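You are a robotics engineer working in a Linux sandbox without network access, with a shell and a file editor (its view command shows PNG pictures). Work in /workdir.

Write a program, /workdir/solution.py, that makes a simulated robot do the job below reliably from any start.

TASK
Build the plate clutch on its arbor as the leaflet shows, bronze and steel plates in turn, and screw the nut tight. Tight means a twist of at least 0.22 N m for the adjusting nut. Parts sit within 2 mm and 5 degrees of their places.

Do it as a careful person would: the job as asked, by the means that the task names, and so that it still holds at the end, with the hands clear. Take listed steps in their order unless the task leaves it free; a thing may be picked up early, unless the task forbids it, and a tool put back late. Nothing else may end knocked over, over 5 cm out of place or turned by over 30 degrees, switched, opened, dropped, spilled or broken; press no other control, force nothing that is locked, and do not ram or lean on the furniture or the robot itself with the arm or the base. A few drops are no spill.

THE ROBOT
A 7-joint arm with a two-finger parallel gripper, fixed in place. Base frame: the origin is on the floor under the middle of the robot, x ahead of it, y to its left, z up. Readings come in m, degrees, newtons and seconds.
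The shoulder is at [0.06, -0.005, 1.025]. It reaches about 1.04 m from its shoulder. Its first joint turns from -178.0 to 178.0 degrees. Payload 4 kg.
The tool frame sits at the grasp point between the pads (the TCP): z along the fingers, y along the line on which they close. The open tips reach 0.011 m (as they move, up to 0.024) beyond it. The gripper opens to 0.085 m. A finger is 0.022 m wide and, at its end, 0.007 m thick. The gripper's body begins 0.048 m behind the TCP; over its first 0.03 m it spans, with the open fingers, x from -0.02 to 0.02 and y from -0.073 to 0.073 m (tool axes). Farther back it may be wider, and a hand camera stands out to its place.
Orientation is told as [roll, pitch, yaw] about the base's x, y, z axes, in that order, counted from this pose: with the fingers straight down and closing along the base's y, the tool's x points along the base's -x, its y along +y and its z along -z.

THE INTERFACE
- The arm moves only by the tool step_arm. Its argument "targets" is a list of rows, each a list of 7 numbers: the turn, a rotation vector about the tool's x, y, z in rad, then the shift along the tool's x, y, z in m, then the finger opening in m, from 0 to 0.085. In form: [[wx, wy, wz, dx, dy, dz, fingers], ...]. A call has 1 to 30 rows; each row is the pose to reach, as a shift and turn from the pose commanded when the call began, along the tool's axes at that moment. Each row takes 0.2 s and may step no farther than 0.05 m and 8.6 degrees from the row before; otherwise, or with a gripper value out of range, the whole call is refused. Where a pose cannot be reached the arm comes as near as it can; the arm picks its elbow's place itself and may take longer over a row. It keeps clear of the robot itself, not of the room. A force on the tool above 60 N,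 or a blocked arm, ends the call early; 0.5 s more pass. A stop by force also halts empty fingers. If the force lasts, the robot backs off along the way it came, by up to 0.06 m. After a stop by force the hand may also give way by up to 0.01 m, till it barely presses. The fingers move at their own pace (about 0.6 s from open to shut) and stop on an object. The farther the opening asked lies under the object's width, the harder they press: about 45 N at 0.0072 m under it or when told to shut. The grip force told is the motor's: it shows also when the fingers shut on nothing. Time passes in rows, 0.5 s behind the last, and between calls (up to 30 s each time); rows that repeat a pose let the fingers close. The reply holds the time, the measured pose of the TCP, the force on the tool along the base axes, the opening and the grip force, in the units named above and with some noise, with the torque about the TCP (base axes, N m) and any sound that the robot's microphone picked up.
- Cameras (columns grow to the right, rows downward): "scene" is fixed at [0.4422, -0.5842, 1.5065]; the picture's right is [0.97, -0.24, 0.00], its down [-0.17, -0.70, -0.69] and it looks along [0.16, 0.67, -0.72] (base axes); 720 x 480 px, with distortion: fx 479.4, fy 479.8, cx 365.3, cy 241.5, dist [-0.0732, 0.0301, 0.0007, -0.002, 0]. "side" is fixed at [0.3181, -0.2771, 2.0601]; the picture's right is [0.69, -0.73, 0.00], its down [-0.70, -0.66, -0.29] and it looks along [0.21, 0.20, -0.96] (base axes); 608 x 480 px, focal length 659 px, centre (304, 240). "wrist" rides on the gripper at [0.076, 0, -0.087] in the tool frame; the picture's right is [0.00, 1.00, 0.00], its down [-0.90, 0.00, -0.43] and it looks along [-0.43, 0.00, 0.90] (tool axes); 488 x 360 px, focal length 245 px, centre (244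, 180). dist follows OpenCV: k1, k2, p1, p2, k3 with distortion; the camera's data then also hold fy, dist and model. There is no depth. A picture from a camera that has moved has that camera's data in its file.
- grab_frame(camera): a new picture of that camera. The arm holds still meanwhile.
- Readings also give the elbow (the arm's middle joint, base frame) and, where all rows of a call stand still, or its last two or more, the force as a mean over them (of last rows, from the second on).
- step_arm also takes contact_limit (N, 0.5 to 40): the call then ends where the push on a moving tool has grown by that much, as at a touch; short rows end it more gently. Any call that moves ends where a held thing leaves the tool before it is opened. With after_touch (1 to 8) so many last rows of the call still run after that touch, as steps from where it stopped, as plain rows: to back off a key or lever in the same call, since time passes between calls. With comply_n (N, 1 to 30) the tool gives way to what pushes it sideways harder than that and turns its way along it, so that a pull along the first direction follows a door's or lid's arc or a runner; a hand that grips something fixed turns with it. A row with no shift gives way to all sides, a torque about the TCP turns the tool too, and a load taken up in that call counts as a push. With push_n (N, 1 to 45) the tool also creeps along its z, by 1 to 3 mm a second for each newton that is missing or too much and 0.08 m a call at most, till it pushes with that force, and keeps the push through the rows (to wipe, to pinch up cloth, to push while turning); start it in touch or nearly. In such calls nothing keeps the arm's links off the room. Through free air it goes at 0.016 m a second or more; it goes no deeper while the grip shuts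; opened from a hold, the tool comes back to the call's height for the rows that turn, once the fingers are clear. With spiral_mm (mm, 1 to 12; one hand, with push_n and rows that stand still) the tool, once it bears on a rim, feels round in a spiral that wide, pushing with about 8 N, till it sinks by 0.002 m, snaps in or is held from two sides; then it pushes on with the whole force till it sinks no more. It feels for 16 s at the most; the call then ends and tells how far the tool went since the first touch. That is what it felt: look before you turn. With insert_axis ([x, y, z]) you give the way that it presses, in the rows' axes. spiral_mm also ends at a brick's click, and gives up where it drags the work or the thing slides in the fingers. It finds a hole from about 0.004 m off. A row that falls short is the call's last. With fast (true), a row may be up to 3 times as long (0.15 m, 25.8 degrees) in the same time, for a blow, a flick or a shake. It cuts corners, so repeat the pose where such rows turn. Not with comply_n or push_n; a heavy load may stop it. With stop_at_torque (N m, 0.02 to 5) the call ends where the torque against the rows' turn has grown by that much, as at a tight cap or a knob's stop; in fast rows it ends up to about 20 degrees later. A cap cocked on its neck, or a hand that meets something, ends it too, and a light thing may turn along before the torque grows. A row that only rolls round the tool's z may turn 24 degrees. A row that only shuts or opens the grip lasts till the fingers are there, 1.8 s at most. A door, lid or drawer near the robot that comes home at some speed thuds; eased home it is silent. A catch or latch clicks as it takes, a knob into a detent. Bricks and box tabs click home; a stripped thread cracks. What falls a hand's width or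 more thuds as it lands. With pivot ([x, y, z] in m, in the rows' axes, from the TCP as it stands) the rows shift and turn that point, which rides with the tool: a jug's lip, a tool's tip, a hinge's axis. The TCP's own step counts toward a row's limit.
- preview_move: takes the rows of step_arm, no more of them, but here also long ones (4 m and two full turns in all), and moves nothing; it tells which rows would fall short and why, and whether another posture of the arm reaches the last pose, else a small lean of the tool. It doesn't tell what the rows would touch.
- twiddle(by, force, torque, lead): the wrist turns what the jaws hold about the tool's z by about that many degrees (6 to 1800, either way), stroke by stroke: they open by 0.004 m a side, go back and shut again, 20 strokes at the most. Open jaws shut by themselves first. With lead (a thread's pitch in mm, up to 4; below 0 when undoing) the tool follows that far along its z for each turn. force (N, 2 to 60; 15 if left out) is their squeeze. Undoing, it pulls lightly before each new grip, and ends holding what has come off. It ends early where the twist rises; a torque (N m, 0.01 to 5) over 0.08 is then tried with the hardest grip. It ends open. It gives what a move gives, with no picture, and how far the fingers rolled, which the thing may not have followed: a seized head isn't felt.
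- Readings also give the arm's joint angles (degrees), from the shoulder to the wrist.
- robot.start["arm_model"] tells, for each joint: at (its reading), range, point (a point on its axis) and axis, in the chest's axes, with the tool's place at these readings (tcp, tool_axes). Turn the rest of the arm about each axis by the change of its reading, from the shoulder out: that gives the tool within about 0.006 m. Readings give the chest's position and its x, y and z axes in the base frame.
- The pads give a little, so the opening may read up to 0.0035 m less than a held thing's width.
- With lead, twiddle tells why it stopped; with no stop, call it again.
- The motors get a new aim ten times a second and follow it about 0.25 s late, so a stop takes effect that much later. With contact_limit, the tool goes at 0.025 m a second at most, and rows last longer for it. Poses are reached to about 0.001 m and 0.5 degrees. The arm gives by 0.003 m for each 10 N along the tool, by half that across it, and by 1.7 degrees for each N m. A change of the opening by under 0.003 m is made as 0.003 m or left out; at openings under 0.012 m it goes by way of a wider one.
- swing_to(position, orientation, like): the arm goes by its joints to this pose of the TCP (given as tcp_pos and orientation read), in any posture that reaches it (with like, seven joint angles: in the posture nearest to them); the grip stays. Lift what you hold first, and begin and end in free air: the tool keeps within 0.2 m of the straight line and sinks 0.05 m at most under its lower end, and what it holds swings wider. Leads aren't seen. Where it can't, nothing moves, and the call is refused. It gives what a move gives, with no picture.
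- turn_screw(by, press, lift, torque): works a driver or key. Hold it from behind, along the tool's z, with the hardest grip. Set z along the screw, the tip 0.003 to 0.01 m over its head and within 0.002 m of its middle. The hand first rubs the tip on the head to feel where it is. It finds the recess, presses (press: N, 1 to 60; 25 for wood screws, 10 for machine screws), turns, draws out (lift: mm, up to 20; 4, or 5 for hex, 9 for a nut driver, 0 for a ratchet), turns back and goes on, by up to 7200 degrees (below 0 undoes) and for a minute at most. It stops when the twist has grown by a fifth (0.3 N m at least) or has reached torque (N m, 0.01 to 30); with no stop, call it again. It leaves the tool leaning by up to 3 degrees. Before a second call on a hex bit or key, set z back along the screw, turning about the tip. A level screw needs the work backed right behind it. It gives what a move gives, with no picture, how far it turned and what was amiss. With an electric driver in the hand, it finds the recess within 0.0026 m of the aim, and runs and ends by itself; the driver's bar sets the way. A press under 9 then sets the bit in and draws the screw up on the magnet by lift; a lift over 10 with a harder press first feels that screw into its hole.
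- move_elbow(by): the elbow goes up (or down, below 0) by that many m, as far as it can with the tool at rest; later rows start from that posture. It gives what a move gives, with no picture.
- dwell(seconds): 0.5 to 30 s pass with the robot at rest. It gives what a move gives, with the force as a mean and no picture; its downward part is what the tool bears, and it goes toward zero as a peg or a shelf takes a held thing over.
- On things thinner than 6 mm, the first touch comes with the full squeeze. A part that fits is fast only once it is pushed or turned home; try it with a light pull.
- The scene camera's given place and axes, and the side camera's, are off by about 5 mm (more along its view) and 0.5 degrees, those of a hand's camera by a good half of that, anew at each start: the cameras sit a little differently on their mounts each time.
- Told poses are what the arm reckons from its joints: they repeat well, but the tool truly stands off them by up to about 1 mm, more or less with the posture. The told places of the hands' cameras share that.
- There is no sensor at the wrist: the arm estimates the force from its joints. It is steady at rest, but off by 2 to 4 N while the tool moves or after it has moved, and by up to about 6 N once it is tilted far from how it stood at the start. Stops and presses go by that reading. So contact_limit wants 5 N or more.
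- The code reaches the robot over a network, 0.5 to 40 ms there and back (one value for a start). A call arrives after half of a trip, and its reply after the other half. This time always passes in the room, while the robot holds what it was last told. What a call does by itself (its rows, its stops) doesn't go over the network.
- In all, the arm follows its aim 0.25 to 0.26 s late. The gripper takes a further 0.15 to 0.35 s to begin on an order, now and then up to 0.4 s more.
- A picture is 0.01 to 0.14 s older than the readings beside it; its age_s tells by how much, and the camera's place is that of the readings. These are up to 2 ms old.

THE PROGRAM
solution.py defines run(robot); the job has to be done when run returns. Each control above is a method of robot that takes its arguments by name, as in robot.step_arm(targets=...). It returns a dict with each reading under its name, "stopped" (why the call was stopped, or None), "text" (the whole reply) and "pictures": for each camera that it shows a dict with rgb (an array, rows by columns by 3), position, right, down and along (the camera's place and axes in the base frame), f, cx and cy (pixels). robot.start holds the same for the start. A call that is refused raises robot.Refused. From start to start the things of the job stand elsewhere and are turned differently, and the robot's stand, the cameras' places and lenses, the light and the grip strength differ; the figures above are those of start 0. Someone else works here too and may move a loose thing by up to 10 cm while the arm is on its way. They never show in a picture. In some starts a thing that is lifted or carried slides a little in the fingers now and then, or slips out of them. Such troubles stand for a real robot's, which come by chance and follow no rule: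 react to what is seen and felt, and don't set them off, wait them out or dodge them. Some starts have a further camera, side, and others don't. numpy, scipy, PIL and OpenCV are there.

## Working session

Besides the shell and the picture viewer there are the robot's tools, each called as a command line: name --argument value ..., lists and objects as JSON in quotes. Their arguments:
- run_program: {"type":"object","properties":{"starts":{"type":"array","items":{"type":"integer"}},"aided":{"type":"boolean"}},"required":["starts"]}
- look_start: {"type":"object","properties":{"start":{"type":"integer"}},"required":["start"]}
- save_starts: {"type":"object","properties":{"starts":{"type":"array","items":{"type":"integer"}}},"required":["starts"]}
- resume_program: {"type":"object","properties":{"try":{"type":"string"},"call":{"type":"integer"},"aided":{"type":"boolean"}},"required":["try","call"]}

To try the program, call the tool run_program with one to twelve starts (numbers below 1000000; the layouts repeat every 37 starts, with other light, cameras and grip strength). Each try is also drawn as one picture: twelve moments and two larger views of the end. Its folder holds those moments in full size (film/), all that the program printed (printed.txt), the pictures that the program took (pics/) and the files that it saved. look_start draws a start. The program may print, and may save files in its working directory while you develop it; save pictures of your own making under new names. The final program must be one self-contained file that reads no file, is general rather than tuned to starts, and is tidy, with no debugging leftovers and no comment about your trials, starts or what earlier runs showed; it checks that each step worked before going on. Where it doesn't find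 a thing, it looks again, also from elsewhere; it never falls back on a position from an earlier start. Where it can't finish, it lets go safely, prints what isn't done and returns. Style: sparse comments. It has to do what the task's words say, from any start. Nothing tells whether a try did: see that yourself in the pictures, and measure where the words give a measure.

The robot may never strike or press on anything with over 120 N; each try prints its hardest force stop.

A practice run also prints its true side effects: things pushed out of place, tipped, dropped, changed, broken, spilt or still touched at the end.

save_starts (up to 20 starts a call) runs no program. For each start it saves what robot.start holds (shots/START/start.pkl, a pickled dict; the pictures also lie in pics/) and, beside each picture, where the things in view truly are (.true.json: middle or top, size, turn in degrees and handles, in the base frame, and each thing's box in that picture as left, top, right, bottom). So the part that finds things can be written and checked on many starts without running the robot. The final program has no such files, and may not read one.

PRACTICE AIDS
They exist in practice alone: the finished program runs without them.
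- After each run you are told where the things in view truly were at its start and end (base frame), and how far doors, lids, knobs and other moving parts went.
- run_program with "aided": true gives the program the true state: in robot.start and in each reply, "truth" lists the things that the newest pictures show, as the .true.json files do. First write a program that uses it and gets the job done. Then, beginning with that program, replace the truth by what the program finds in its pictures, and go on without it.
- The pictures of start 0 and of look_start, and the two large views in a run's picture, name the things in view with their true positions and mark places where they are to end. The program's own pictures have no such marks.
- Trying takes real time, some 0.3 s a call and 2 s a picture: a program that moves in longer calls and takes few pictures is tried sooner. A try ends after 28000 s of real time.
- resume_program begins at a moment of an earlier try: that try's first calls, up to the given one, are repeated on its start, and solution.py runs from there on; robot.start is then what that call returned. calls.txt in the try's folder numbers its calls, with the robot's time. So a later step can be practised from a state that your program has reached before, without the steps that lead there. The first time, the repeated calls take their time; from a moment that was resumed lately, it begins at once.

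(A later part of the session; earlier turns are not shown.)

```bash
cd /workdir && ls && wc -l src/* && cat mk.sh && cat tail_log.py && cat inj2.py
```

```text
cal.pkl
cal0.py
dev.py
e1.py
e2.py
e3.py
e4.py
ed.py
ex1.py
geo.py
inj.py
inj2.py
lg.py
lib0.py
m1.py
m2.py
m3.py
mk.sh
mkr.py
pics
runs
sh.py
shots
show.py
solution.py
src
start0
t1.py
t10.py
t11.py
t12.py
t13.py
t14.pkl
t14.py
t15.py
t16.py
t17.py
t18.py
t19.py
t2.py
t20.py
t21.py
t22.py
t23.py
t24.py
t25.py
t26.py
t27.py
t3.py
t4.py
t5.py
t6.py
t7.py
t8.py
t9.py
tail_i.py
tail_log.py
tail_r.py
tail_survey.py
tail_t.py
v
   80 src/a_head.py
  196 src/b_shape.py
  135 src/c_view.py
  217 src/d_find.py
  187 src/e_plan.py
  147 src/f_arm.py
  473 src/g_job.py
   11 src/h_run.py
 1446 total
#!/bin/bash
cd /workdir; cat src/[a-y]_*.py $1 > solution.py


_run = run
def run(robot):
    import pickle, traceback, time
    log = open('log.txt', 'w'); pics = []; calls = []; T = [None]
    TN = {'clutch washer':WASHER,'clutch drum':DRUM,'clutch hub':HUB,'bronze clutch plate':BRONZE,'steel clutch plate':STEEL,'pressure plate':PRESSURE,'thrust collar':COLLAR,'adjusting nut':NUT}
    def L(*a): print(*a, file=log, flush=True)
    def r1(v): return np.round(np.array(v, float), 1).tolist()
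    def lk(self):
        r = self.robot.grab_frame(camera='wrist'); p = dict(r['pictures']['wrist']); T[0] = r.get('truth')
        pics.append(dict(pictures={'wrist': p}, truth=r.get('truth'), state={k: self.reply[k] for k in ('tcp_pos', 'orientation', 'opening', 'clock')}))
        return View(p, self.mount, [self.tool(s) for s in hand_solids(self.reply['opening'])])
    Arm.look = lk
    def err(part, pose):
        c = pose((0, 0, part.height / 2)); best = None
        for t in T[0] or []:
            if TN.get(t['name']) is {UPTURNED_NUT: NUT, NUT_ON_EDGE: NUT, TOPPLED_HUB: HUB}.get(part, part):
                d = c - t['centre']
                if best is None or np.linalg.norm(d) < np.linalg.norm(best[0]): best = d, t
        if best is None: return ''
        return 'err %s yaw %.1f tilt %.1f/%s' % (r1(best[0] * 1000), wrap(pose.yaw - best[1]['yaw'] + 90, part.period) if part.period else 0, pose.tilt, best[1].get('tilt'))
    def st(arm):
        r = arm.reply
        return 't%.0f p%s h%.0f l%.0f F%s o%.1f' % (r['clock'], r1(np.array(r['tcp_pos']) * 1000), heading_of(arm.tool.R), arm.tool.tilt, r1(r['ft_force']), r['opening'] * 1000)
    def patch(cls, name, after):
        f = getattr(cls, name)
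        def g(self, *a, **k):
            try: out = f(self, *a, **k)
            except Mishap as m:
                L('  MISHAP in', name, m, st(self.arm if cls is Job else self)); raise
            calls.append((name, len(pics))); after(self, out, *a, **k); return out
        setattr(cls, name, g)
    J = []
    patch(Job, 'survey', lambda j, o, *a: (J.append(j), L('survey', len(pics), j.table, r1(j.arbor.p * 1000), round(j.arbor.yaw, 1), [(s.kind.name[:3], round(float(s.score), 2)) for s in j.parts])))
    patch(Job, 'pick', lambda j, o, *a: L(o.kind.name, '#%d' % (len(pics) - 1), 'score %.2f' % o.score, 'grip', j.arm.reply['gripper_force'], st(j.arm), 'J', [round(a) for a in j.arm.reply['joint angles']]))
    def cg(j, o, hold):
        pics[-1]['hold'] = (o.kind.name, hold.pose.p, hold.pose.R)
        L('  grip #%d score %.2f' % (len(pics) - 1, o.score), 'KEPT' if o is hold else '', 'moved', r1((o.pose.p - hold.pose.p) * 1000), r1(np.degrees(rotation_vector(o.pose.R @ hold.pose.R.T))), err(o.kind, j.arm.tool @ o.pose))
    patch(Job, 'check_grip', cg)
    patch(Job, 'lower', lambda j, o, hold, seat, tw: L('  lower', o, 'h %.1f seat %.0f' % (j.height_of(hold) * 1000, seat * 1000), st(j.arm)))
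    patch(Arm, 'feel_around', lambda a, o: L('  SPIRAL', a.reply['stopped'], st(a)))
    patch(Job, 'set_aside', lambda j, o, h: L('  ASIDE', r1(o.pose.p * 1000)))
    patch(Job, 'set_down', lambda j, o, h: L('    down', o.kind.name, st(j.arm)))
    patch(Job, 'examine', lambda j, o, p, n: L('  EXAMINE #%d' % (len(pics) - 1), p.name, o and (round(o.score, 2), r1(o.pose.p * 1000), err(p, o.pose))))
    def ins(j, o, p, s, f):
        pics[-1]['inspect'] = (p.name, s)
        L('  inspect #%d' % (len(pics) - 1), o and (round(float(o.score), 2), r1((o.pose.p - j.arbor.raised(s).p) * 1000), round(float(wrap(o.pose.yaw, p.period or 1)), 1), err(p, o.pose)))
    patch(Job, 'inspect', ins)
    tk = Arm.take
    def take(self, r):
        o = tk(self, r)
        if 'fingers rolled' in r: L('  twiddle', r['fingers rolled'], r['stopped'], st(self))
        return o
    Arm.take = take
    patch(Job, 'swivel', lambda j, o, a: L('      by swivel', j.arm.reply['stopped'], st(j.arm)))
    patch(Job, 'true_drum', lambda j, o: L('  TRUE_DRUM #%d' % (len(pics) - 1), [t['yaw'] for t in T[0] or [] if t['name'] == 'clutch drum'], st(j.arm)))
    patch(Arm, 'unfold', lambda a, o: a.reply['clock'] > 40 and L('  UNFOLD', st(a), a.reply['joint angles']))
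    patch(Job, 'screw_on', lambda j, o: o or L('  PULLED OFF', st(j.arm)))
    patch(Job, 'start_nut', lambda j, o, a: o or L('  START FAILED', st(j.arm)))
    def nutyaw(j):
        r = j.robot.grab_frame(camera='scene') if T[0] else {}
        return [t['yaw'] for t in r.get('truth') or [] if t['name'] == 'adjusting nut']
    patch(Job, 'press_and_turn', lambda j, o: L('  press h %.1f twist %.2fx%d' % (o[0] * 1000, np.mean(o[1] or [0]), len(o[1])), 'yaw', nutyaw(j), st(j.arm)))
    patch(Job, 'idle_twist', lambda j, o: L('  idle %.2f' % o, nutyaw(j)))
    patch(Job, 'press_by', lambda j, o, *k: L('      by', o and o[:40], r1((j.arm.goal.p - j.arm.tool.p) * 1000), j.arm.reply['moment'][2], st(j.arm)))
    patch(Arm, 'sink', lambda a, o, t: L('    sink', bool(o), r1((a.tool.p - t.p) * 1000), r1(np.degrees(rotation_vector(a.tool.R @ t.R.T)))))
    ins0 = Job.install
    def install(self, part, seat):
        L('INSTALL', part.name); return ins0(self, part, seat)
    Job.install = install
    fo = Arm.follow
    STD = ('clock', 'tcp_pos', 'orientation', 'ft_force', 'mean force', 'moment', 'opening', 'gripper_force', 'joint', 'elbow', 'chest', 'stopped', 'truth', 'stops so far')
    def follow(self, poses, **k):
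        o = fo(self, poses, **k)
        if o: L('    stop:', o[:70], st(self))
        for line in self.reply['text'].splitlines():
            if line.strip() and not line.startswith(STD): L('    text:', line[:150])
        return o
    Arm.follow = follow
    try: _run(robot)
    except Exception: L(traceback.format_exc()); raise
    finally:
        pickle.dump(dict(pics=pics, calls=calls, mount=J[0].arm.mount if J else None, arbor=(J[0].arbor.p, J[0].arbor.R) if J else None), open('log.pkl', 'wb'))

_travel = Job.travel
def travel(self, target, hold=None, **k):
    if not hasattr(self, 'rng'):
        self.rng = np.random.default_rng(int(abs(self.arbor.p).sum() * 1e7)); self.tried = set()
    if hold is not None and self.done not in self.tried and apart(target.p, self.arbor.p) < .03:
        self.tried.add(self.done)
        if self.rng.random() < (.6 if hold.kind is NUT else .3):
            arm = self.arm; path = arm.path_to(target, .04); n = int(self.rng.integers(0, max(1, len(path) - 1)))
            steps = [arm.goal.inverse() @ p for p in path[:29]]
            rows = [[*map(float, rotation_vector(s.R)), *map(float, s.p), 0.0 if i < n - 2 else hold.kind.width + .008] for i, s in enumerate(steps)]
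            arm.take(self.robot.step_arm(targets=rows[:n + 3])); arm.grip(hold.kind.width + .008); arm.grip(0.0)
            raise Mishap('test drop %d/%d' % (n, len(path)))
    return _travel(self, target, hold, **k)
Job.travel = travel
```

```bash
cd /workdir && cat src/a_head.py src/b_shape.py src/c_view.py
```

```text
"""Builds the plate clutch on its arbor and screws the adjusting nut tight."""
from dataclasses import dataclass, field

import cv2
import numpy as np
from scipy import ndimage
from scipy.spatial.transform import Rotation

MM = 0.001
UP = np.array([0.0, 0.0, 1.0])
HAND_DOWN = np.diag([1.0, -1.0, -1.0])


class Trouble(Exception):
    """The job cannot go on."""


class Mishap(Exception):
    """A part is not where it should be; it has to be looked for and taken anew."""


def unit(v):
    return v / np.maximum(np.linalg.norm(v, axis=-1, keepdims=True), 1e-12)


def turn(axis, degrees):
    return Rotation.from_euler(axis, degrees, degrees=True).as_matrix()


def spin(vector):
    return Rotation.from_rotvec(vector).as_matrix()


def rotation_vector(R):
    return Rotation.from_matrix(R).as_rotvec()


def apart(a, b):
    return np.linalg.norm(a[..., :2] - b[..., :2], axis=-1)


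def wrap(angle, period):
    return (angle + period / 2) % period - period / 2


@dataclass
class Pose:
    p: np.ndarray
    R: np.ndarray = field(default_factory=lambda: np.eye(3))

    def __matmul__(self, other):
        return Pose(self(other.p), self.R @ other.R)

    def __call__(self, points):
        return np.asarray(points) @ self.R.T + self.p

    def inverse(self):
        return Pose(-self.R.T @ self.p, self.R.T)

    def shifted(self, by):
        return Pose(self.p + by, self.R)

    def raised(self, by):
        return self.shifted(by * UP)

    def nudged(self, x):
        return self @ Pose(np.asarray(x[:3]), spin(x[3:6]))

    @property
    def yaw(self):
        return np.degrees(np.arctan2(self.R[1, 0] - self.R[0, 1], self.R[0, 0] + self.R[1, 1]))

    @property
    def tilt(self):
        return np.degrees(np.arccos(min(1.0, abs(self.R[2, 2]))))


def level(x, y, z, yaw=0.0):
    return Pose(np.array([x, y, z], float), turn("z", yaw))


# ---------------------------------------------------------------- shapes (given in mm)

def polygon(corners, radius, start=0.0):
    a = np.radians(start + np.arange(corners) * 360 / corners)
    return radius * np.c_[np.cos(a), np.sin(a)]


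def circle(radius):
    return polygon(int(np.clip(radius * 3, 24, 72)), radius)


def hexagon(across_flats, start=0.0):
    return polygon(6, across_flats / np.sqrt(3), start)


def rounded_box(half_x, half_y, radius):
    arcs = polygon(16, radius)
    signs = [(1, 1), (-1, 1), (-1, -1), (1, -1)]
    return np.vstack([arcs[np.arange(4 * k, 4 * k + 5) % 16] + np.multiply(s, (half_x - radius, half_y - radius))
                      for k, s in enumerate(signs)])


def on_diagonals(outline):
    return [outline @ turn("z", 45 + 90 * k)[:2, :2].T for k in range(4)]


def notched_disc(radius, width, depth):
    edge = np.arcsin(width / 2 / radius)
    a = np.linspace(edge, np.pi / 2 - edge, 14)
    notch = [(radius - depth, -width / 2), (radius - depth, width / 2)]
    return np.vstack(on_diagonals(np.vstack([notch, radius * np.c_[np.cos(a), np.sin(a)]])))


class Shape:
    """Points on the edges of upright prisms, with the two faces that meet at each."""

    def __init__(self):
        self.rows = np.zeros((0, 14))
        self.groups = 0

    def add(self, points, tangent, face_a, face_b, outline_only=False):
        columns = [np.broadcast_to(v, points.shape) for v in (points * MM, tangent, face_a, face_b)]
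        tags = np.broadcast_to([outline_only, self.groups], (len(points), 2))
        self.rows = np.vstack([self.rows, np.hstack(columns + [tags])])

    def rim(self, outline, z, cap=UP, inner=False, outline_only=False):
        for a, b in zip(outline, np.roll(outline, -1, axis=0)):
            count = max(1, round(np.linalg.norm(b - a) / 1.8))
            share = (np.arange(count)[:, None] + 0.5) / count
            tangent = unit(np.r_[b - a, 0])
            wall = cap if inner else np.cross(tangent, UP)
            self.add(np.c_[a + share * (b - a), np.full(count, z)], tangent, cap, wall, outline_only)
        self.groups += 1
        return self

    def walls(self, outline, low, high):
        heights = np.arange(low + 1.5, high - 1, 1.8)
        faces = unit(np.cross(np.c_[np.roll(outline, -1, axis=0) - outline, np.zeros(len(outline))], UP))
        for corner, a, b in zip(outline, np.roll(faces, 1, axis=0), faces):
            self.add(np.c_[np.tile(corner, (len(heights), 1)), heights], UP, a, b, a @ b > 0.8)
        self.groups += 1
        return self

    def ring(self, outline, bore, height, foot=None):
        self.rim(outline, height).rim(bore, height, inner=True)
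        return self if foot is None else self.rim(outline, foot, -UP).walls(outline, foot, height)

    def block(self, outline, low, high):
        return self.rim(outline, high, outline_only=True).rim(outline, low, -UP, outline_only=True)

    def moved(self, pose):
        directions = self.rows[:, 3:12].reshape(-1, 3, 3) @ pose.R.T
        self.rows = np.hstack([pose(self.rows[:, :3]), directions.reshape(-1, 9), self.rows[:, 12:]])
        return self

    def seen_from(self, eye):
        sight = unit(eye - self.rows[:, :3])
        a, b = ((sight * self.rows[:, k:k + 3]).sum(1) for k in (6, 9))
        shown = np.where(self.rows[:, 12] > 0, a * b < 0, np.maximum(a, b) > 0.15)
        return self.rows[shown] if shown.any() else self.rows


def arbor_shape():
    shape = Shape().block(rounded_box(41.2, 51.5, 5.5), 4, 7.6)
    for corner in [(34, 44), (-34, 44), (-34, -44), (34, -44)]:
        shape.block(hexagon(9.2, 30) + corner, 7.6, 12)
    shape.rim(circle(24), 22).rim(circle(26.8), 7.6, -UP)
    return shape.rim(polygon(40, 4), 90.7).walls(polygon(72, 4.9), 72, 89)


PRONGS = on_diagonals(np.array([(24.1, -4.4), (28.7, -4.4), (28.7, 4.4), (24.1, 4.4)]))


def drum_shape():
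    shape = Shape().ring(circle(28.9), circle(9.1), 12, 0)
    for prong in PRONGS:
        shape.walls(prong, 14, 41)
    return shape


def prong_tips_shape():
    shape = Shape()
    for prong in PRONGS:
        shape.walls(prong, 28, 43).rim(prong, 42)
    return shape


def upturned_nut_shape():
    shape = Shape().rim(circle(16.7), 11).rim(circle(16.7), 0, -UP).walls(circle(16.7), 0, 11)
    return shape.rim(circle(9.4), 15, inner=True).rim(circle(5.5), 15, inner=True)


def nut_on_edge_shape():
    shape = upturned_nut_shape().rim(circle(5.5), 0, -UP, inner=True)
    return shape.moved(Pose(MM * np.array([-5.5, 0, 17]), turn("y", 90)))


def drum_on_edge_shape(roll):
    shape = drum_shape().rim(circle(9.1), 0, -UP, inner=True)
    return shape.moved(Pose(MM * np.array([6, 0, 29]), turn("y", -90) @ turn("z", roll)))


def toppled_hub_shape():
    outline = hexagon(21.8, 30)
    shape = Shape().rim(outline, 15.6).rim(outline, -15.6, -UP).walls(outline, -15.6, 15.6)
    return shape.moved(Pose(11 * MM * UP, turn("y", 90)))


@dataclass(eq=False)
class Kind:
    name: str
    shape: Shape
    colour: str
    width: float        # across the fingers
    bore: float
    face: float         # height of the ring-shaped top face
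    height: float
    grip_height: float  # where the pads take it
    entry: float        # height over the table at which it enters its closest fit on the arbor
    period: float       # degrees of symmetry; 0 when round
    grip_step: float    # degrees between the ways in which it may be gripped
    most_lean: float    # of the hand that puts it on the arbor


def kind(name, shape, colour, sizes, angles):
    return Kind(name, shape, colour, *np.multiply(sizes, MM), *angles)


ARBOR = arbor_shape()
PRONG_TIPS = prong_tips_shape()
WASHER = kind("washer", Shape().ring(circle(18.9), circle(8.7), 4), "brass", (38, 17, 4, 4, 2, 38), (0, 15, 28))
DRUM = kind("drum", drum_shape(), "dark", (58, 17, 12, 45, 6, 38), (90, 15, 20))
HUB = kind("hub", Shape().ring(hexagon(21.6), hexagon(13.6), 31, 1), "metal", (22, 14, 31, 32, 18, 69), (60, 60, 8))
BRONZE = kind("bronze plate", Shape().ring(notched_disc(29, 10.8, 5.7), circle(14), 4), "brass",
              (58, 28, 4, 4, 2, 71), (90, 90, 28))
STEEL = kind("steel plate", Shape().ring(circle(22.8), hexagon(23.5), 4), "metal", (46, 24, 4, 4, 2, 70), (60, 30, 15))
PRESSURE = kind("pressure plate", Shape().ring(circle(22.4), hexagon(24.2), 11, 0), "red",
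                (46, 24, 11, 11, 6, 70), (60, 30, 15))
COLLAR = kind("thrust collar", Shape().ring(circle(18.9), circle(5.9), 4, 0), "dark", (38, 11, 4, 4, 2, 90), (0, 15, 28))
NUT = kind("adjusting nut", Shape().ring(circle(16.7), circle(5.5), 15, 4), "metal", (34, 11, 15, 15, 8, 90), (0, 15, 0))

TOPPLED_HUB = kind("toppled hub", toppled_hub_shape(), "metal", (24, 0, 22, 22, 11, 0), (180, 180, 90))
NUT_BOSS = Shape().rim(circle(9.4), 15)
UPTURNED_NUT = kind("upturned nut", upturned_nut_shape(), "metal", (34, 11, 11, 15, 5.5, 0), (0, 15, 90))
NUT_ON_EDGE = kind("nut on edge", nut_on_edge_shape(), "metal", (34, 0, 34, 34, 17, 0), (360, 180, 90))
DRUMS_ON_EDGE = [kind("drum on edge", drum_on_edge_shape(roll), "dark", (58, 0, 55, 58, 29, 0), (360, 180, 90))
                 for roll in range(0, 90, 15)]
RIGHTS_TO = {TOPPLED_HUB: HUB, UPTURNED_NUT: NUT_ON_EDGE, NUT_ON_EDGE: NUT, **dict.fromkeys(DRUMS_ON_EDGE, DRUM)}


# ---------------------------------------------------------------- the hand (tool frame)

def tip_reach(opening):
    return MM * np.interp(opening / MM, [0, 22, 34, 46, 58, 66.5, 85], [24.6, 24.5, 23.4, 22, 19.7, 17.4, 11.1])


def slab(half_x, profile):
    return MM * np.array([(x, y, z) for x in (-half_x, half_x) for y, z in profile])


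def box(x, half_y, z):
    return MM * np.array([(i, j, k) for i in x for j in (-half_y, half_y) for k in z])


HOUSINGS = [box((20, 100), 25, (-80, -115)), box((-55, 45), 45, (-80, -200)), box((-90, 90), 45, (-135, -175))]


def hand_solids(opening):
    """Corners of convex pieces that cover the fingers, their links and the palm."""
    y, z = opening / 2 / MM, tip_reach(opening) / MM
    pad = slab(11.5, [(y - 0.5, z), (y + 7.5, z), (y + 10, z - 40), (y - 0.5, z - 40)])
    links = slab(20, [(y + 3, z - 36), (y + 13, z - 33), (y + 28, z - 54), (62, -90), (20, -95), (8, -72)])
    palm = slab(20, [(-40, -48), (40, -48), (40, -95), (-40, -95)])
    return [pad, pad * (1, -1, 1), links, links * (1, -1, 1), palm]


# ---------------------------------------------------------------- pictures and edge fitting

def lookup(image, uv):
    flat = uv.reshape(-1, uv.shape[-2], 2).astype(np.float32)
    values = cv2.remap(image, flat, None, cv2.INTER_LINEAR)
    return values.reshape(uv.shape[:-1] + image.shape[2:])


def gradients(image):
    smooth = cv2.GaussianBlur(image, (0, 0), 0.6)
    return (cv2.Scharr(smooth, -1, 1, 0) / 32, cv2.Scharr(smooth, -1, 0, 1) / 32,
            1.5 + 0.025 * smooth.mean(2))


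def edge_field(gx, gy, floor):
    """Edge direction as a doubled angle, of length 1 on a clear edge and 0 on a plain surface."""
    xx, yy, xy = (gx * gx).sum(2), (gy * gy).sum(2), (gx * gy).sum(2)
    return np.dstack([xx - yy, 2 * xy]) / (xx + yy + 6 * floor ** 2)[..., None]


def doubled(normal):
    return np.stack([normal[..., 0] ** 2 - normal[..., 1] ** 2, 2 * normal[..., 0] * normal[..., 1]], -1)


def colour_masks(rgb):
    """Sorts the pixels by colour, with the green table top as the reference for the camera's cast."""
    smooth = cv2.GaussianBlur(rgb, (0, 0), 0.8) + 3
    red, blue = np.log(smooth[..., 0] / smooth[..., 1]), np.log(smooth[..., 2] / smooth[..., 1])
    light = smooth.mean(2)
    table = (red + blue < -0.26) & (abs(red - blue) < 0.4) & (light > 25)
    table_light = 90
    if table.sum() > 2000:
        red, blue = red - np.median(red[table]) - 0.24, blue - np.median(blue[table]) - 0.19
        table_light = np.median(light[table])
    grey = (abs(red - 0.04) < 0.12) & (abs(blue + 0.09) < 0.14)
    masks = dict(green=(red < -0.12) & (blue < -0.07) & (blue > -0.4) & (light > 20),
                 blue=(blue > 0.12) & (red < 0), red=(red > 0.15) & (red + blue > 0),
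                 brass=(blue < -0.18) & (red > -0.06) & (red + blue < -0.1) & (light > 0.8 * table_light),
                 metal=grey & (light > 0.7 * table_light), dark=grey & (light < 1.2 * table_light))
    return {name: mask.astype(np.float32) for name, mask in masks.items()}


class View:
    """A wrist picture. `mount` is the correction to the camera's told place, shared by all views."""

    def __init__(self, picture, mount, hand):
        axes = np.array([picture["right"], picture["down"], picture["along"]]).T
        self.told = Pose(np.array(picture["position"], float), Rotation.from_matrix(axes).as_matrix())
        self.mount = mount
        self.focal = picture["f"]
        self.centre = np.array([picture["cx"], picture["cy"]]) - 0.5
        self.rgb = picture["rgb"].astype(np.float32)
        self.clear = np.zeros(self.rgb.shape[:2], np.float32)
        self.clear[3:-3, 3:-3] = 1
        for solid in hand:
            self.hide(solid)
        self.gx, self.gy, self.floor = gradients(self.rgb)
        self.edges = edge_field(self.gx, self.gy, self.floor) * self.clear[..., None]
        self.colours = colour_masks(self.rgb)

    @property
    def camera(self):
        return self.told.nudged(self.mount)

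    def project(self, points, camera=None):
        local = (camera or self.camera).inverse()(points)
        return local[..., :2] / np.maximum(local[..., 2:], 0.01) * self.focal + self.centre

    def on_plane(self, uv, z):
        camera = self.camera
        rays = np.c_[(np.atleast_2d(uv) - self.centre) / self.focal, np.ones(np.size(uv) // 2)] @ camera.R.T
        return camera.p + rays * (z - camera.p[2]) / np.minimum(rays[:, 2:], -0.3)

    def hide(self, corners):
        outline = cv2.convexHull(np.round(self.project(corners)).astype(np.int32))
        cv2.fillConvexPoly(self.clear, outline, 0)

    def trace(self, shape, pose):
        """The shape's visible edge points, their places in the picture and their normals there."""
        rows = shape.seen_from(pose.inverse()(self.camera.p))
        uv = self.project(pose(rows[:, :3]))
        along = unit(self.project(pose(rows[:, :3] + 1e-4 * rows[:, 3:6])) - uv)
        return rows, uv, along[:, ::-1] * (1, -1)

    def offsets(self, uv, normal, reach):
        """Distance along each normal to the nearest clear edge, and a weight for it."""
        steps = np.arange(-reach - 1, reach + 1.01, 0.5)
        line = uv[:, None] + steps[:, None] * normal[:, None]
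        gx, gy = lookup(self.gx, line), lookup(self.gy, line)
        nx, ny = normal.T[:, :, None, None]
        across = np.linalg.norm(gx * nx + gy * ny, axis=2)
        along = np.linalg.norm(gx * ny - gy * nx, axis=2)
        left, middle, right = across[:, :-2], across[:, 1:-1], across[:, 2:]
        quality = (across ** 2 / (across ** 2 + 4 * along ** 2 + 6 * lookup(self.floor, line) ** 2 + 1e-6))[:, 1:-1]
        merit = np.sqrt(middle) * quality * (middle >= left) * (middle > right) * np.exp(-(steps[1:-1] / reach) ** 2)
        best = np.arange(len(uv)), merit.argmax(1)
        bend = np.minimum(left[best] - 2 * middle[best] + right[best], -1e-6)
        distance = steps[1:-1][best[1]] + np.clip(0.25 * (left[best] - right[best]) / bend, -0.25, 0.25)
        return distance, quality[best] * (merit[best] > 0) * (lookup(self.clear, uv) > 0.9)

    def support(self, shape, pose):
        """How well the picture bears out the shape there, and the share of its edges in sight."""
        _, uv, normal = self.trace(shape, pose)
        distance, weight = self.offsets(uv, normal, 1.5)
        shown = lookup(self.clear, uv) > 0.9
        return (weight * np.exp(-distance ** 2 / 1.5)).sum() / max(shown.sum(), 20), shown.mean()


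def refine(views, shape, pose, slack, mount_slack=None, reaches=(3, 2.5, 2, 1.5, 1.5), axes=None):
    """Fits a pose, and with mount_slack the camera's mount too, to the edges in the views.

    slack holds the likely shifts and turns, along the given axes or else the shape's own.
    """
    mount = views[0].mount
    frame = Pose(pose.p, pose.R if axes is None else axes)
    inner = frame.inverse() @ pose
    sigma = np.r_[slack, np.zeros(6) if mount_slack is None else mount_slack]
    free = np.flatnonzero(sigma)
    x = np.r_[np.zeros(6), mount]
    for reach in reaches:
        system, wanted = [np.diag(1 / sigma[free])], [-x[free] / sigma[free]]
        for view in views:
            rows, uv, normal = view.trace(shape, frame.nudged(x) @ inner)
            distance, weight = view.offsets(uv, normal, reach)
            weight = np.sqrt(weight / (1 + (2.5 * distance / reach) ** 2)) / 0.8
            points = inner(rows[:, :3])
            moved = [view.project(frame.nudged(y)(points), view.told.nudged(y[6:])) - uv
                     for y in x + 1e-5 * np.eye(12)[free]]
            system.append(((np.array(moved) * normal).sum(2) / 1e-5 * weight).T)
            wanted.append(distance * weight)
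        x[free] += np.linalg.lstsq(np.vstack(system), np.concatenate(wanted), rcond=None)[0]
        mount[:] = x[6:]
    return frame.nudged(x) @ inner
```

```bash
cd /workdir && cat src/d_find.py src/e_plan.py
```

```text
# ---------------------------------------------------------------- finding parts

FAINT, CLEAR = 0.3, 0.45
TILTS = [spin(np.r_[tilt, 0]) for tilt in np.vstack([polygon(6, 0.2), polygon(8, 0.45)])]
CLOSE_UP_OFFSET = np.array([0.3 * MM, 0.0, 0.0])  # edges seen at a slant between the fingers appear too near


@dataclass(eq=False)
class Sighting:
    kind: Kind
    pose: Pose
    score: float


def best_shift(view, shape, poses, span):
    """The pose, slid sideways in the picture by up to span pixels, whose edges fit best."""
    steps = np.arange(-span, span + 0.5)
    shifts = np.stack(np.meshgrid(steps, steps), -1).reshape(-1, 1, 2)
    found = []
    for pose in poses:
        _, uv, normal = view.trace(shape, pose)
        scores = (lookup(view.edges, uv + shifts) * doubled(normal)).sum(2).mean(1)
        found.append((scores.max(), pose, shifts[scores.argmax(), 0]))
    _, pose, shift = max(found, key=lambda f: f[0])
    middle = pose(shape.rows[:, :3].mean(0))
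    return pose.shifted(view.on_plane(view.project(middle) + shift, middle[2])[0] - middle)


def judge(view, part, pose):
    """From 0 to 1: how well edges and colour show this kind of part at the pose."""
    support, shown = view.support(part.shape, pose)
    face = np.c_[polygon(24, (part.width + part.bore) / 4) * (part.bore > 0, 1), np.full(24, part.face)]
    uv = view.project(pose(face))
    clear = lookup(view.clear, uv)
    colour = (lookup(view.colours[part.colour], uv) * clear).sum() / max(clear.sum(), 6)
    return support * min(1.0, colour / 0.7) * min(1.0, shown / 0.6)


def settle(view, part, guess, span=3, yaws=None):
    """Fits a part that lies near the guess, at the same height and tilt."""
    if yaws is None:
        yaws = np.arange(0, part.period or 1, 5)
    pose = best_shift(view, part.shape, [guess @ level(0, 0, 0, yaw) for yaw in yaws], span)
    pose = refine([view], part.shape, pose, [2 * MM, 2 * MM, 0, 0, 0, 0.1 * bool(part.period)],
                  reaches=(2, 1.5, 1.5), axes=np.eye(3))
    return Sighting(part, pose, judge(view, part, pose))


def merit(seen):
    """A part is taken to lie flat unless a tilt fits clearly better."""
    return seen.score - 0.08 * (seen.pose.tilt > 0.01) - seen.pose.tilt / 500


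def locate(views, part, near):
    """Fits a part at any height and tilt from two views."""
    face = np.array([0, 0, part.face])

    def fit(guess):
        fits = [settle(view, part, guess, 16, np.arange(0, part.period or 1, 10)) for view in views]
        rays = [unit(seen.pose(face) - view.camera.p) for seen, view in zip(fits, views)]
        across = [np.eye(3) - np.outer(ray, ray) for ray in rays]
        middle = np.linalg.lstsq(sum(across), sum(a @ view.camera.p for a, view in zip(across, views)), rcond=None)[0]
        R = max(fits, key=lambda seen: seen.score).pose.R
        slack = [2 * MM] * 3 + [0.1 * (guess.tilt > 0)] * 2 + [0.15 * bool(part.period)]
        pose = refine(views, part.shape, Pose(middle - R @ face, R), slack)
        return Sighting(part, pose, np.mean([judge(view, part, pose) for view in views]))

    best = max((fit(Pose(near, R)) for R in [np.eye(3)] + TILTS), key=merit)
    return max(best, fit(Pose(best.pose(face) - face)), key=merit)


def lean_over(view, seen):
    """The sighting, or a steeply tilted one in its place that fits better."""
    yaws = seen.pose.yaw + np.array([-8, 0, 8] if seen.kind.period else [0])
    return max([seen] + [settle(view, seen.kind, Pose(seen.pose.p, R), 4, yaws) for R in TILTS[6:]], key=merit)


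def fit_in_hand(view, part, tool, expected):
    """The part in the tool's frame. It may have slid across the pads and, less likely, along them or swung."""
    pinch = Pose(expected((0, 0, part.grip_height)))
    shifts = MM * np.array([(x, y, 0) for x in np.arange(-12, 12.1, 0.75) for y in (-0.6, 0, 0.6)]) @ tool.R.T

    def rough(sink, swing):
        pose = tool @ pinch @ Pose(sink * MM * UP, turn("y", swing)) @ pinch.inverse() @ expected
        rows, _, normal = view.trace(part.shape, pose)
        scores = (lookup(view.edges, view.project(pose(rows[:, :3]) + shifts[:, None])) * doubled(normal)).sum((1, 2))
        return scores.max() / np.sqrt(len(rows)), pose.shifted(shifts[scores.argmax()])

    def fine(pose, sink, swing):
        yaws = wrap(np.arange(0, part.period or 1, 5), part.period or 1)
        pose = best_shift(view, part.shape, [pose @ level(0, 0, 0, yaw) for yaw in yaws], 0)
        pose = refine([view], part.shape, pose, [2 * MM, MM, sink, 0.003, swing, 0.08 * bool(part.period)], axes=tool.R)
        evidence = view.support(part.shape, pose)[0] * np.sqrt(len(view.trace(part.shape, pose)[0]))
        return evidence, Sighting(part, tool.inverse() @ pose, judge(view, part, pose))

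    evidence, plain = fine(rough(0, 0)[1], 0.1 * MM, 0.003)
    others = sorted((rough(sink, swing) for sink in range(-6, 9, 2) for swing in range(-28, 29, 7)), key=lambda f: -f[0])
    better, other = max((fine(pose, MM, 0.05) for _, pose in others[:4]), key=lambda f: f[0])
    change = plain.pose.inverse() @ other.pose
    seen = other if better > 1.15 * evidence and (np.linalg.norm(change.p) > 2.3 * MM or change.tilt > 4) else plain
    return Sighting(part, seen.pose.shifted(CLOSE_UP_OFFSET), seen.score)


def face_kernels(part, scale):
    """Filters that answer to the rims and to the colour of a part's top face, seen from straight above."""
    rows = part.shape.rows[part.shape.rows[:, 13] < 2]
    half = int(np.hypot(*rows[:, :2].T).max() * scale) + 2
    rims = np.zeros((2 * half + 1, 2 * half + 1, 2), np.float32)
    weight = 1 / np.bincount(rows[:, 13].astype(int))[rows[:, 13].astype(int)] / 2
    yaws = np.arange(0, 360, 15)
    for yaw in yaws:
        R = turn("z", yaw)[:2, :2]
        column, row = (np.round(rows[:, :2] @ R.T * scale).astype(int) + half).T
        np.add.at(rims, (row, column), -doubled(rows[:, 3:5] @ R.T) * weight[:, None] / len(yaws))
    radius = np.hypot(*np.mgrid[-half:half + 1, -half:half + 1]) / scale
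    face = ((radius > part.bore / 2 + MM) & (radius < part.width / 2 - MM)).astype(np.float32)
    return rims, face / face.sum()


def sweep(view, wanted, centre, radius, sought, keep=5):
    """Searches a view, within radius of centre, for (kind, underside height) pairs. The sought kind may lean."""
    eye, plane = view.camera.p, np.mean([z for _, z in wanted]) + 8 * MM
    height, width = view.clear.shape
    footprint = view.on_plane(np.array([(0, 30), (width, 30), (0, height), (width, height)]), plane)[:, :2]
    low = np.maximum.reduce([footprint.min(0), centre[:2] - radius - 0.05, eye[:2] - 0.4])
    high = np.minimum.reduce([footprint.max(0), centre[:2] + radius + 0.05, eye[:2] + 0.4])
    if (high - low).min() < 0.05:
        return []
    x, y = np.meshgrid(np.arange(low[0], high[0], MM), np.arange(low[1], high[1], MM))
    grid = np.dstack([x, y, np.full_like(x, plane)])
    uv = view.project(grid)
    clear = lookup(view.clear, uv)
    edges = edge_field(*gradients(lookup(view.rgb, uv))) * (clear[..., None] > 0.9)
    found = []
    for part, z in wanted:
        zoom = (eye[2] - plane) / (eye[2] - z - part.face)
        rims, face = face_kernels(part, zoom / MM)
        score = sum(cv2.filter2D(edges[..., k].copy(), -1, rims[..., k].copy()) for k in (0, 1))
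        score *= cv2.filter2D(lookup(view.colours[part.colour], uv) * clear, -1, face)
        peaks = np.argwhere((score == cv2.dilate(score, np.ones((13, 13)))) & (score > 0.1))
        for row, column in sorted(peaks, key=lambda peak: -score[tuple(peak)])[:keep]:
            spot = eye[:2] + (grid[row, column, :2] - eye[:2]) / zoom
            if np.linalg.norm(spot - centre[:2]) < radius:
                seen = settle(view, part, level(*spot, z), 2)
                found.append(lean_over(view, seen) if part is sought and seen.score < CLEAR else seen)
    return found


def grey_lumps(views, cells, posts):
    """The middles of the grey things of a part's size that stand on the cells, leaving out the known posts."""
    shown, grey = 0.0, 0.0
    for view in views:
        uv = view.project(cells + 16 * MM * UP)
        shown += lookup(view.clear, uv)
        grey += lookup(view.clear * np.maximum(view.colours["metal"], view.colours["dark"]), uv)
    mask = grey > 0.6 * np.maximum(shown, 0.5)
    for post in posts:
        mask &= apart(cells, post) > post[2] + 2 * MM
    labels, _ = ndimage.label(ndimage.binary_opening(mask))
    return [cells[labels == k].mean(0) for k, size in enumerate(np.bincount(labels.ravel())) if 12 < size < 400]


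def fit_lump(views, lump, kinds, heights):
    """What each view that shows the lump makes of it, for each of these kinds and heights."""
    return [settle(view, part, level(*lump[:2], z), 12, np.arange(0, part.period, 10))
            for view in views if lookup(view.clear, view.project(lump[None]))[0] > 0.9
            for part in kinds for z in heights]


def spot_arbor(view, table):
    """The blue patch that looks most like the arbor's foot, with its score."""
    blue = cv2.morphologyEx(view.colours["blue"] * view.clear, cv2.MORPH_CLOSE, np.ones((5, 5)))
    outlines, _ = cv2.findContours(blue.astype(np.uint8), cv2.RETR_EXTERNAL, cv2.CHAIN_APPROX_NONE)
    found = [(0.0, None)]
    for outline in outlines:
        patch = view.on_plane(outline[:, 0], table + 7 * MM)[:, :2] / MM
        middle, size, angle = cv2.minAreaRect(patch.astype(np.float32))
        if not (55 < min(size) < 110 and 75 < max(size) < 135):
            continue
        yaws = wrap(angle, 90) + np.add.outer([0, 90], [-6, -3, 0, 3, 6]).ravel()
        pose = best_shift(view, ARBOR, [level(*np.multiply(middle, MM), table, wrap(y, 180)) for y in yaws], 12)
        pose = refine([view], ARBOR, pose, [5 * MM, 5 * MM, 5 * MM, 0, 0, 0.05])
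        support, shown = view.support(ARBOR, pose)
        found.append((support * shown, pose))
    return max(found, key=lambda f: f[0])


def calibrate(views, guess):
    """Finds the camera's mount and the arbor from views that are turned about the arbor."""
    fits = [refine([view], ARBOR, best_shift(view, ARBOR, [guess], 24), [5 * MM, 5 * MM, 3 * MM, 0, 0, 0.02])
            for view in views]
    system = np.vstack([np.c_[-view.told.R, np.eye(3)[:, :2]] for view in views])
    wanted = np.concatenate([fit.p - (0, 0, guess.p[2]) for fit in fits])
    solution = np.linalg.lstsq(system, wanted, rcond=None)[0]
    views[0].mount[:3] += solution[:3]
    return refine(views, ARBOR, Pose(np.r_[solution[3:], guess.p[2]], guess.R), [2 * MM, 2 * MM, 1e-5, 0, 0, 0.02],
                  [4 * MM] * 3 + [0.008] * 3, reaches=(4, 3, 3, 2, 2, 1.5, 1.5, 1.5))


def agree(views, sightings):
    """Scores each sighting by all the views that show its place, and keeps the best on each spot."""
    scored, kept = [], []
    for seen in sorted(sightings, key=lambda s: -s.score):
        if seen.score > FAINT and not any(overlap(seen, other) and other.score > seen.score for other in scored):
            showing = [view for view in views if view.support(seen.kind.shape, seen.pose)[1] > 0.85]
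            scores = sorted(settle(view, seen.kind, seen.pose, 3, [0]).score for view in showing)
            scored.append(Sighting(seen.kind, seen.pose, np.mean(scores[-2:] + [seen.score])))
    for seen in sorted(scored, key=lambda s: -s.score):
        if seen.score > FAINT and not any(overlap(seen, other) for other in kept):
            kept.append(seen)
    return kept


def overlap(a, b):
    return apart(a.pose.p, b.pose.p) < 0.4 * (a.kind.width + b.kind.width)


# ---------------------------------------------------------------- room for the hand

SHOULDER = np.array([0.06, -0.005, 1.025])
UPPER_ARM, FOREARM, WRIST_BEHIND_TCP = 0.4208, 0.3144, 0.3095
WRIST_NEAREST, WRIST_REACH = 0.32, 0.722
MOST_WRIST_BEND = 106
MOST_HEADING = 125
RIGHTING_LEAN = 48  # of the hand that takes a part which is to get a quarter turn
BOARD_TOP = 10 * MM
CARRY_HEIGHT = 100 * MM
CELL = 3 * MM
LEVELS = MM * np.array([0, 5, 10, 16, 25, 40, 60, 80, 100, 125, 150, 180, 220])


def hand_axes(heading, lean=0.0):
    """At heading 0 the camera is on the far side; a lean above 0 points the fingers toward the camera's side."""
    return turn("z", heading) @ HAND_DOWN @ turn("y", lean)


def heading_of(R):
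    return Pose(np.zeros(3), R @ HAND_DOWN).yaw


def bearing(point):
    return np.degrees(np.arctan2(point[1] - SHOULDER[1], point[0] - SHOULDER[0]))


def to_wrist(tool):
    return tool.p - WRIST_BEHIND_TCP * tool.R[:, 2] - SHOULDER


def stretch(tool):
    return np.linalg.norm(to_wrist(tool))


def wrist_bend(tool):
    """The angle between forearm and hand, with the elbow up."""
    length, along = stretch(tool), unit(to_wrist(tool))
    dip = np.arccos(min(1.0, (length ** 2 + FOREARM ** 2 - UPPER_ARM ** 2) / (2 * length * FOREARM)))
    forearm = np.cos(dip) * along + np.sin(dip) * unit(along[2] * along - UP)
    return np.degrees(np.arccos(np.clip(forearm @ tool.R[:, 2], -1, 1)))


def in_reach(tool, lift):
    above = tool.raised(lift)
    return WRIST_NEAREST < stretch(tool) and stretch(above) < WRIST_REACH and wrist_bend(above) < MOST_WRIST_BEND


def lowest_tip(tool, opening):
    return tool(hand_solids(opening)[0])[:, 2].min()


class Terrain:
    """How high things may stand on the table: the space in front of any green pixel is empty."""

    def __init__(self, views, centre):
        self.corner = centre - (0.42, 0.57, 0)
        x, y = np.mgrid[0:0.9:CELL, 0:1.14:CELL]
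        self.cells = self.corner + np.dstack([x, y, 0 * x])
        self.height = np.full(x.shape, 0.3)
        greens = [cv2.morphologyEx(view.colours["green"] * view.clear, cv2.MORPH_OPEN, np.ones((3, 3))) for view in views]
        for height in LEVELS[::-1]:
            for view, green in zip(views, greens):
                self.height[lookup(green, view.project(self.cells + height * UP)) > 0.9] = height
        self.bare = self.height == 0
        self.height[np.cumsum(self.bare, axis=0) == 0] = 0
        self.height = np.minimum(self.height, np.maximum(ndimage.grey_opening(self.height, 7), 0.04))
        self.gaps = None

    def flatten(self, point, radius, height):
        near = apart(self.cells, point) < radius
        self.height[near] = np.minimum(self.height[near], height)
        self.gaps = None

    def leave_out(self, seen):
        self.flatten(seen.pose.p, seen.kind.width / 2 + 0.03, BOARD_TOP)
        self.flatten(seen.pose.p, seen.kind.width / 2 + 3 * MM, 0.0)

    def surrounds(self, seen):
        """Whether the part stands in the open, unlike a print on the leaflet."""
        ring = abs(apart(self.cells, seen.pose.p) - seen.kind.width / 2 - 8 * MM) < CELL
        return ring.any() and (self.height[ring] <= BOARD_TOP).mean() > 0.3

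    def crowding(self, points, margins, posts):
        """0 where all points keep their margins, 1 where one touches. Posts are rows of x, y, radius, top."""
        if self.gaps is None:
            distance = ndimage.distance_transform_edt
            self.gaps = CELL * np.array([distance(self.height <= h) - distance(self.height > h) for h in LEVELS])
        z = points[:, 2] - margins + margins.min()
        layer = np.maximum(np.searchsorted(LEVELS, z - self.corner[2], "right") - 1, 0)
        index = np.c_[layer, (points - self.corner)[:, :2] / CELL]
        gap = ndimage.map_coordinates(self.gaps, index.T, order=1, mode="nearest")
        beside = np.where(z[:, None] > posts[:, 3], 1.0, apart(points[:, None], posts) - posts[:, 2])
        return max(0.0, (1 - np.minimum(gap, beside.min(1)) / margins).max())

    def free_spots(self, near, posts):
        """Roomy places on the bare table, each with its merit."""
        room = CELL * ndimage.distance_transform_edt(self.bare)
        for post in posts:
            room = np.minimum(room, apart(self.cells, post) - post[2])
        merit = np.minimum(room, 0.065) - 0.05 * apart(self.cells, near) - (apart(self.cells, SHOULDER) > 0.68)
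        cells, merit = self.cells[::8, ::8].reshape(-1, 3), merit[::8, ::8].ravel()
        return [(cells[k], merit[k]) for k in np.argsort(-merit)[:60]]


def hand_points(opening):
    """Points all over the hand, and the margin that each should keep."""
    points = []
    for solid in hand_solids(opening) + HOUSINGS:
        a, b = np.triu_indices(len(solid), 1)
        points += [solid] + [solid[a] + share * (solid[b] - solid[a]) for share in (0.2, 0.4, 0.6, 0.8)]
    points = np.vstack(points)
    return points, np.clip(3 * MM + 0.15 * (tip_reach(opening) - points[:, 2]), 3 * MM, 15 * MM)


def grasp_pose(seen, support, heading, lean):
    """The pads take the part by its sides, just off what it rests on. For a thin part their lowest corner brushes that."""
    R = hand_axes(heading, lean)
    _, across, along = seen.pose.R[:, 2] @ R
    R = R @ turn("x", -np.degrees(np.arctan(across / along)))
    middle, slope = seen.pose((0, 0, seen.kind.grip_height)), R[2, 0]
    thin = middle[2] - support < 3 * MM
    contact = middle + R[:, 0] * MM * (min(9, 45 * slope) if thin else 10 * slope)
    room = contact[2] - 11.5 * MM * slope - support + MM * (1.5 if thin else -1.2)
    return Pose(contact + R[:, 2] * (min(4.5 * MM, room / -R[2, 2]) - tip_reach(seen.kind.width)), R)


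def wrong_way(part, heading):
    """Whether a grip at this heading, counted from the part's own, would stand a fallen drum on its prongs."""
    return part in DRUMS_ON_EDGE and abs(wrap(heading, 360)) > 90


def best_lean(part, heading=0.0):
    return RIGHTING_LEAN if part in RIGHTS_TO and not wrong_way(part, heading) else 0


def plan_grasp(seen, support, terrain, posts, avoid):
    """The tool's pose and opening with the least lean and crowding, shunning the headings in avoid."""
    part = seen.kind
    options = []
    for heading in wrap(seen.pose.yaw + np.arange(0, 360, part.grip_step), 360):
        turned = heading - seen.pose.yaw
        for lean in range(0, 58, 3):
            tool = grasp_pose(seen, support, heading, lean)
            if abs(heading) < MOST_HEADING and in_reach(tool, terrain.corner[2] + CARRY_HEIGHT - support):
                effort = abs(lean - best_lean(part, turned)) / 8 + abs(heading) / 150 + 2 * (lean > part.most_lean)
                effort += 0.4 * (abs(wrap(turned, part.period or 1)) > 1) + 2 * wrong_way(part, turned)
                effort += 6 * abs(tool.R[2, 1])
                effort += 3 * sum(abs(wrap(heading - bad, 180)) < 20 for bad in avoid)
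                options.append((effort, tool))
    if not options:
        raise Trouble(f"the {part.name} is out of reach")
    shut = hand_points(part.width + 3 * MM)
    hands = [(part.width + play, hand_points(part.width + play), risk) for play, risk in [(16 * MM, 0), (9 * MM, 0.6)]]
    best = (np.inf, None, None)
    for effort, tool in sorted(options, key=lambda option: option[0]):
        if effort > best[0]:
            break
        for opening, opened, risk in hands:
            crowding = max(terrain.crowding(tool(points), margins, posts) for points, margins in (shut, opened))
            best = min(best, (effort + risk + 3 * crowding * (1 + crowding), tool, opening), key=lambda b: b[0])
    return best[1:]


def plan_rest(hold, terrain, posts, near):
    """A place on the table where the held part can be set down as it is held and taken again at the best lean."""
    part = hold.kind
    points, margins = hand_points(part.width + 12 * MM)
    options = []
    for spot, merit in terrain.free_spots(near, posts):
        for heading in (0, 45, -45, 90, -90):
            place = level(*spot, heading - heading_of(hold.pose.R.T))
            again = place.yaw if part in DRUMS_ON_EDGE else heading
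            cost = abs(heading) / 300 - 60 * merit + 9 * (abs(again) > MOST_HEADING)
            for tool in (place @ hold.pose.inverse(),
                         grasp_pose(Sighting(part, place, 1.0), spot[2], again, best_lean(part))):
                cost += 9 * (not in_reach(tool, CARRY_HEIGHT)) + 3 * terrain.crowding(tool(points), margins, posts)
            options.append((cost, place))
    return min(options, key=lambda option: option[0])[1]


def righted(hold):
    """The part in the fingers, described as what it becomes when the hand leans back by a quarter turn."""
    part = RIGHTS_TO[hold.kind]
    R = hand_axes(0, hold.pose.tilt - 90).T @ turn("z", 30 if part is HUB else 0)
    return Sighting(part, Pose(hold.pose((0, 0, hold.kind.grip_height)) - R[:, 2] * part.grip_height, R), hold.score)
```

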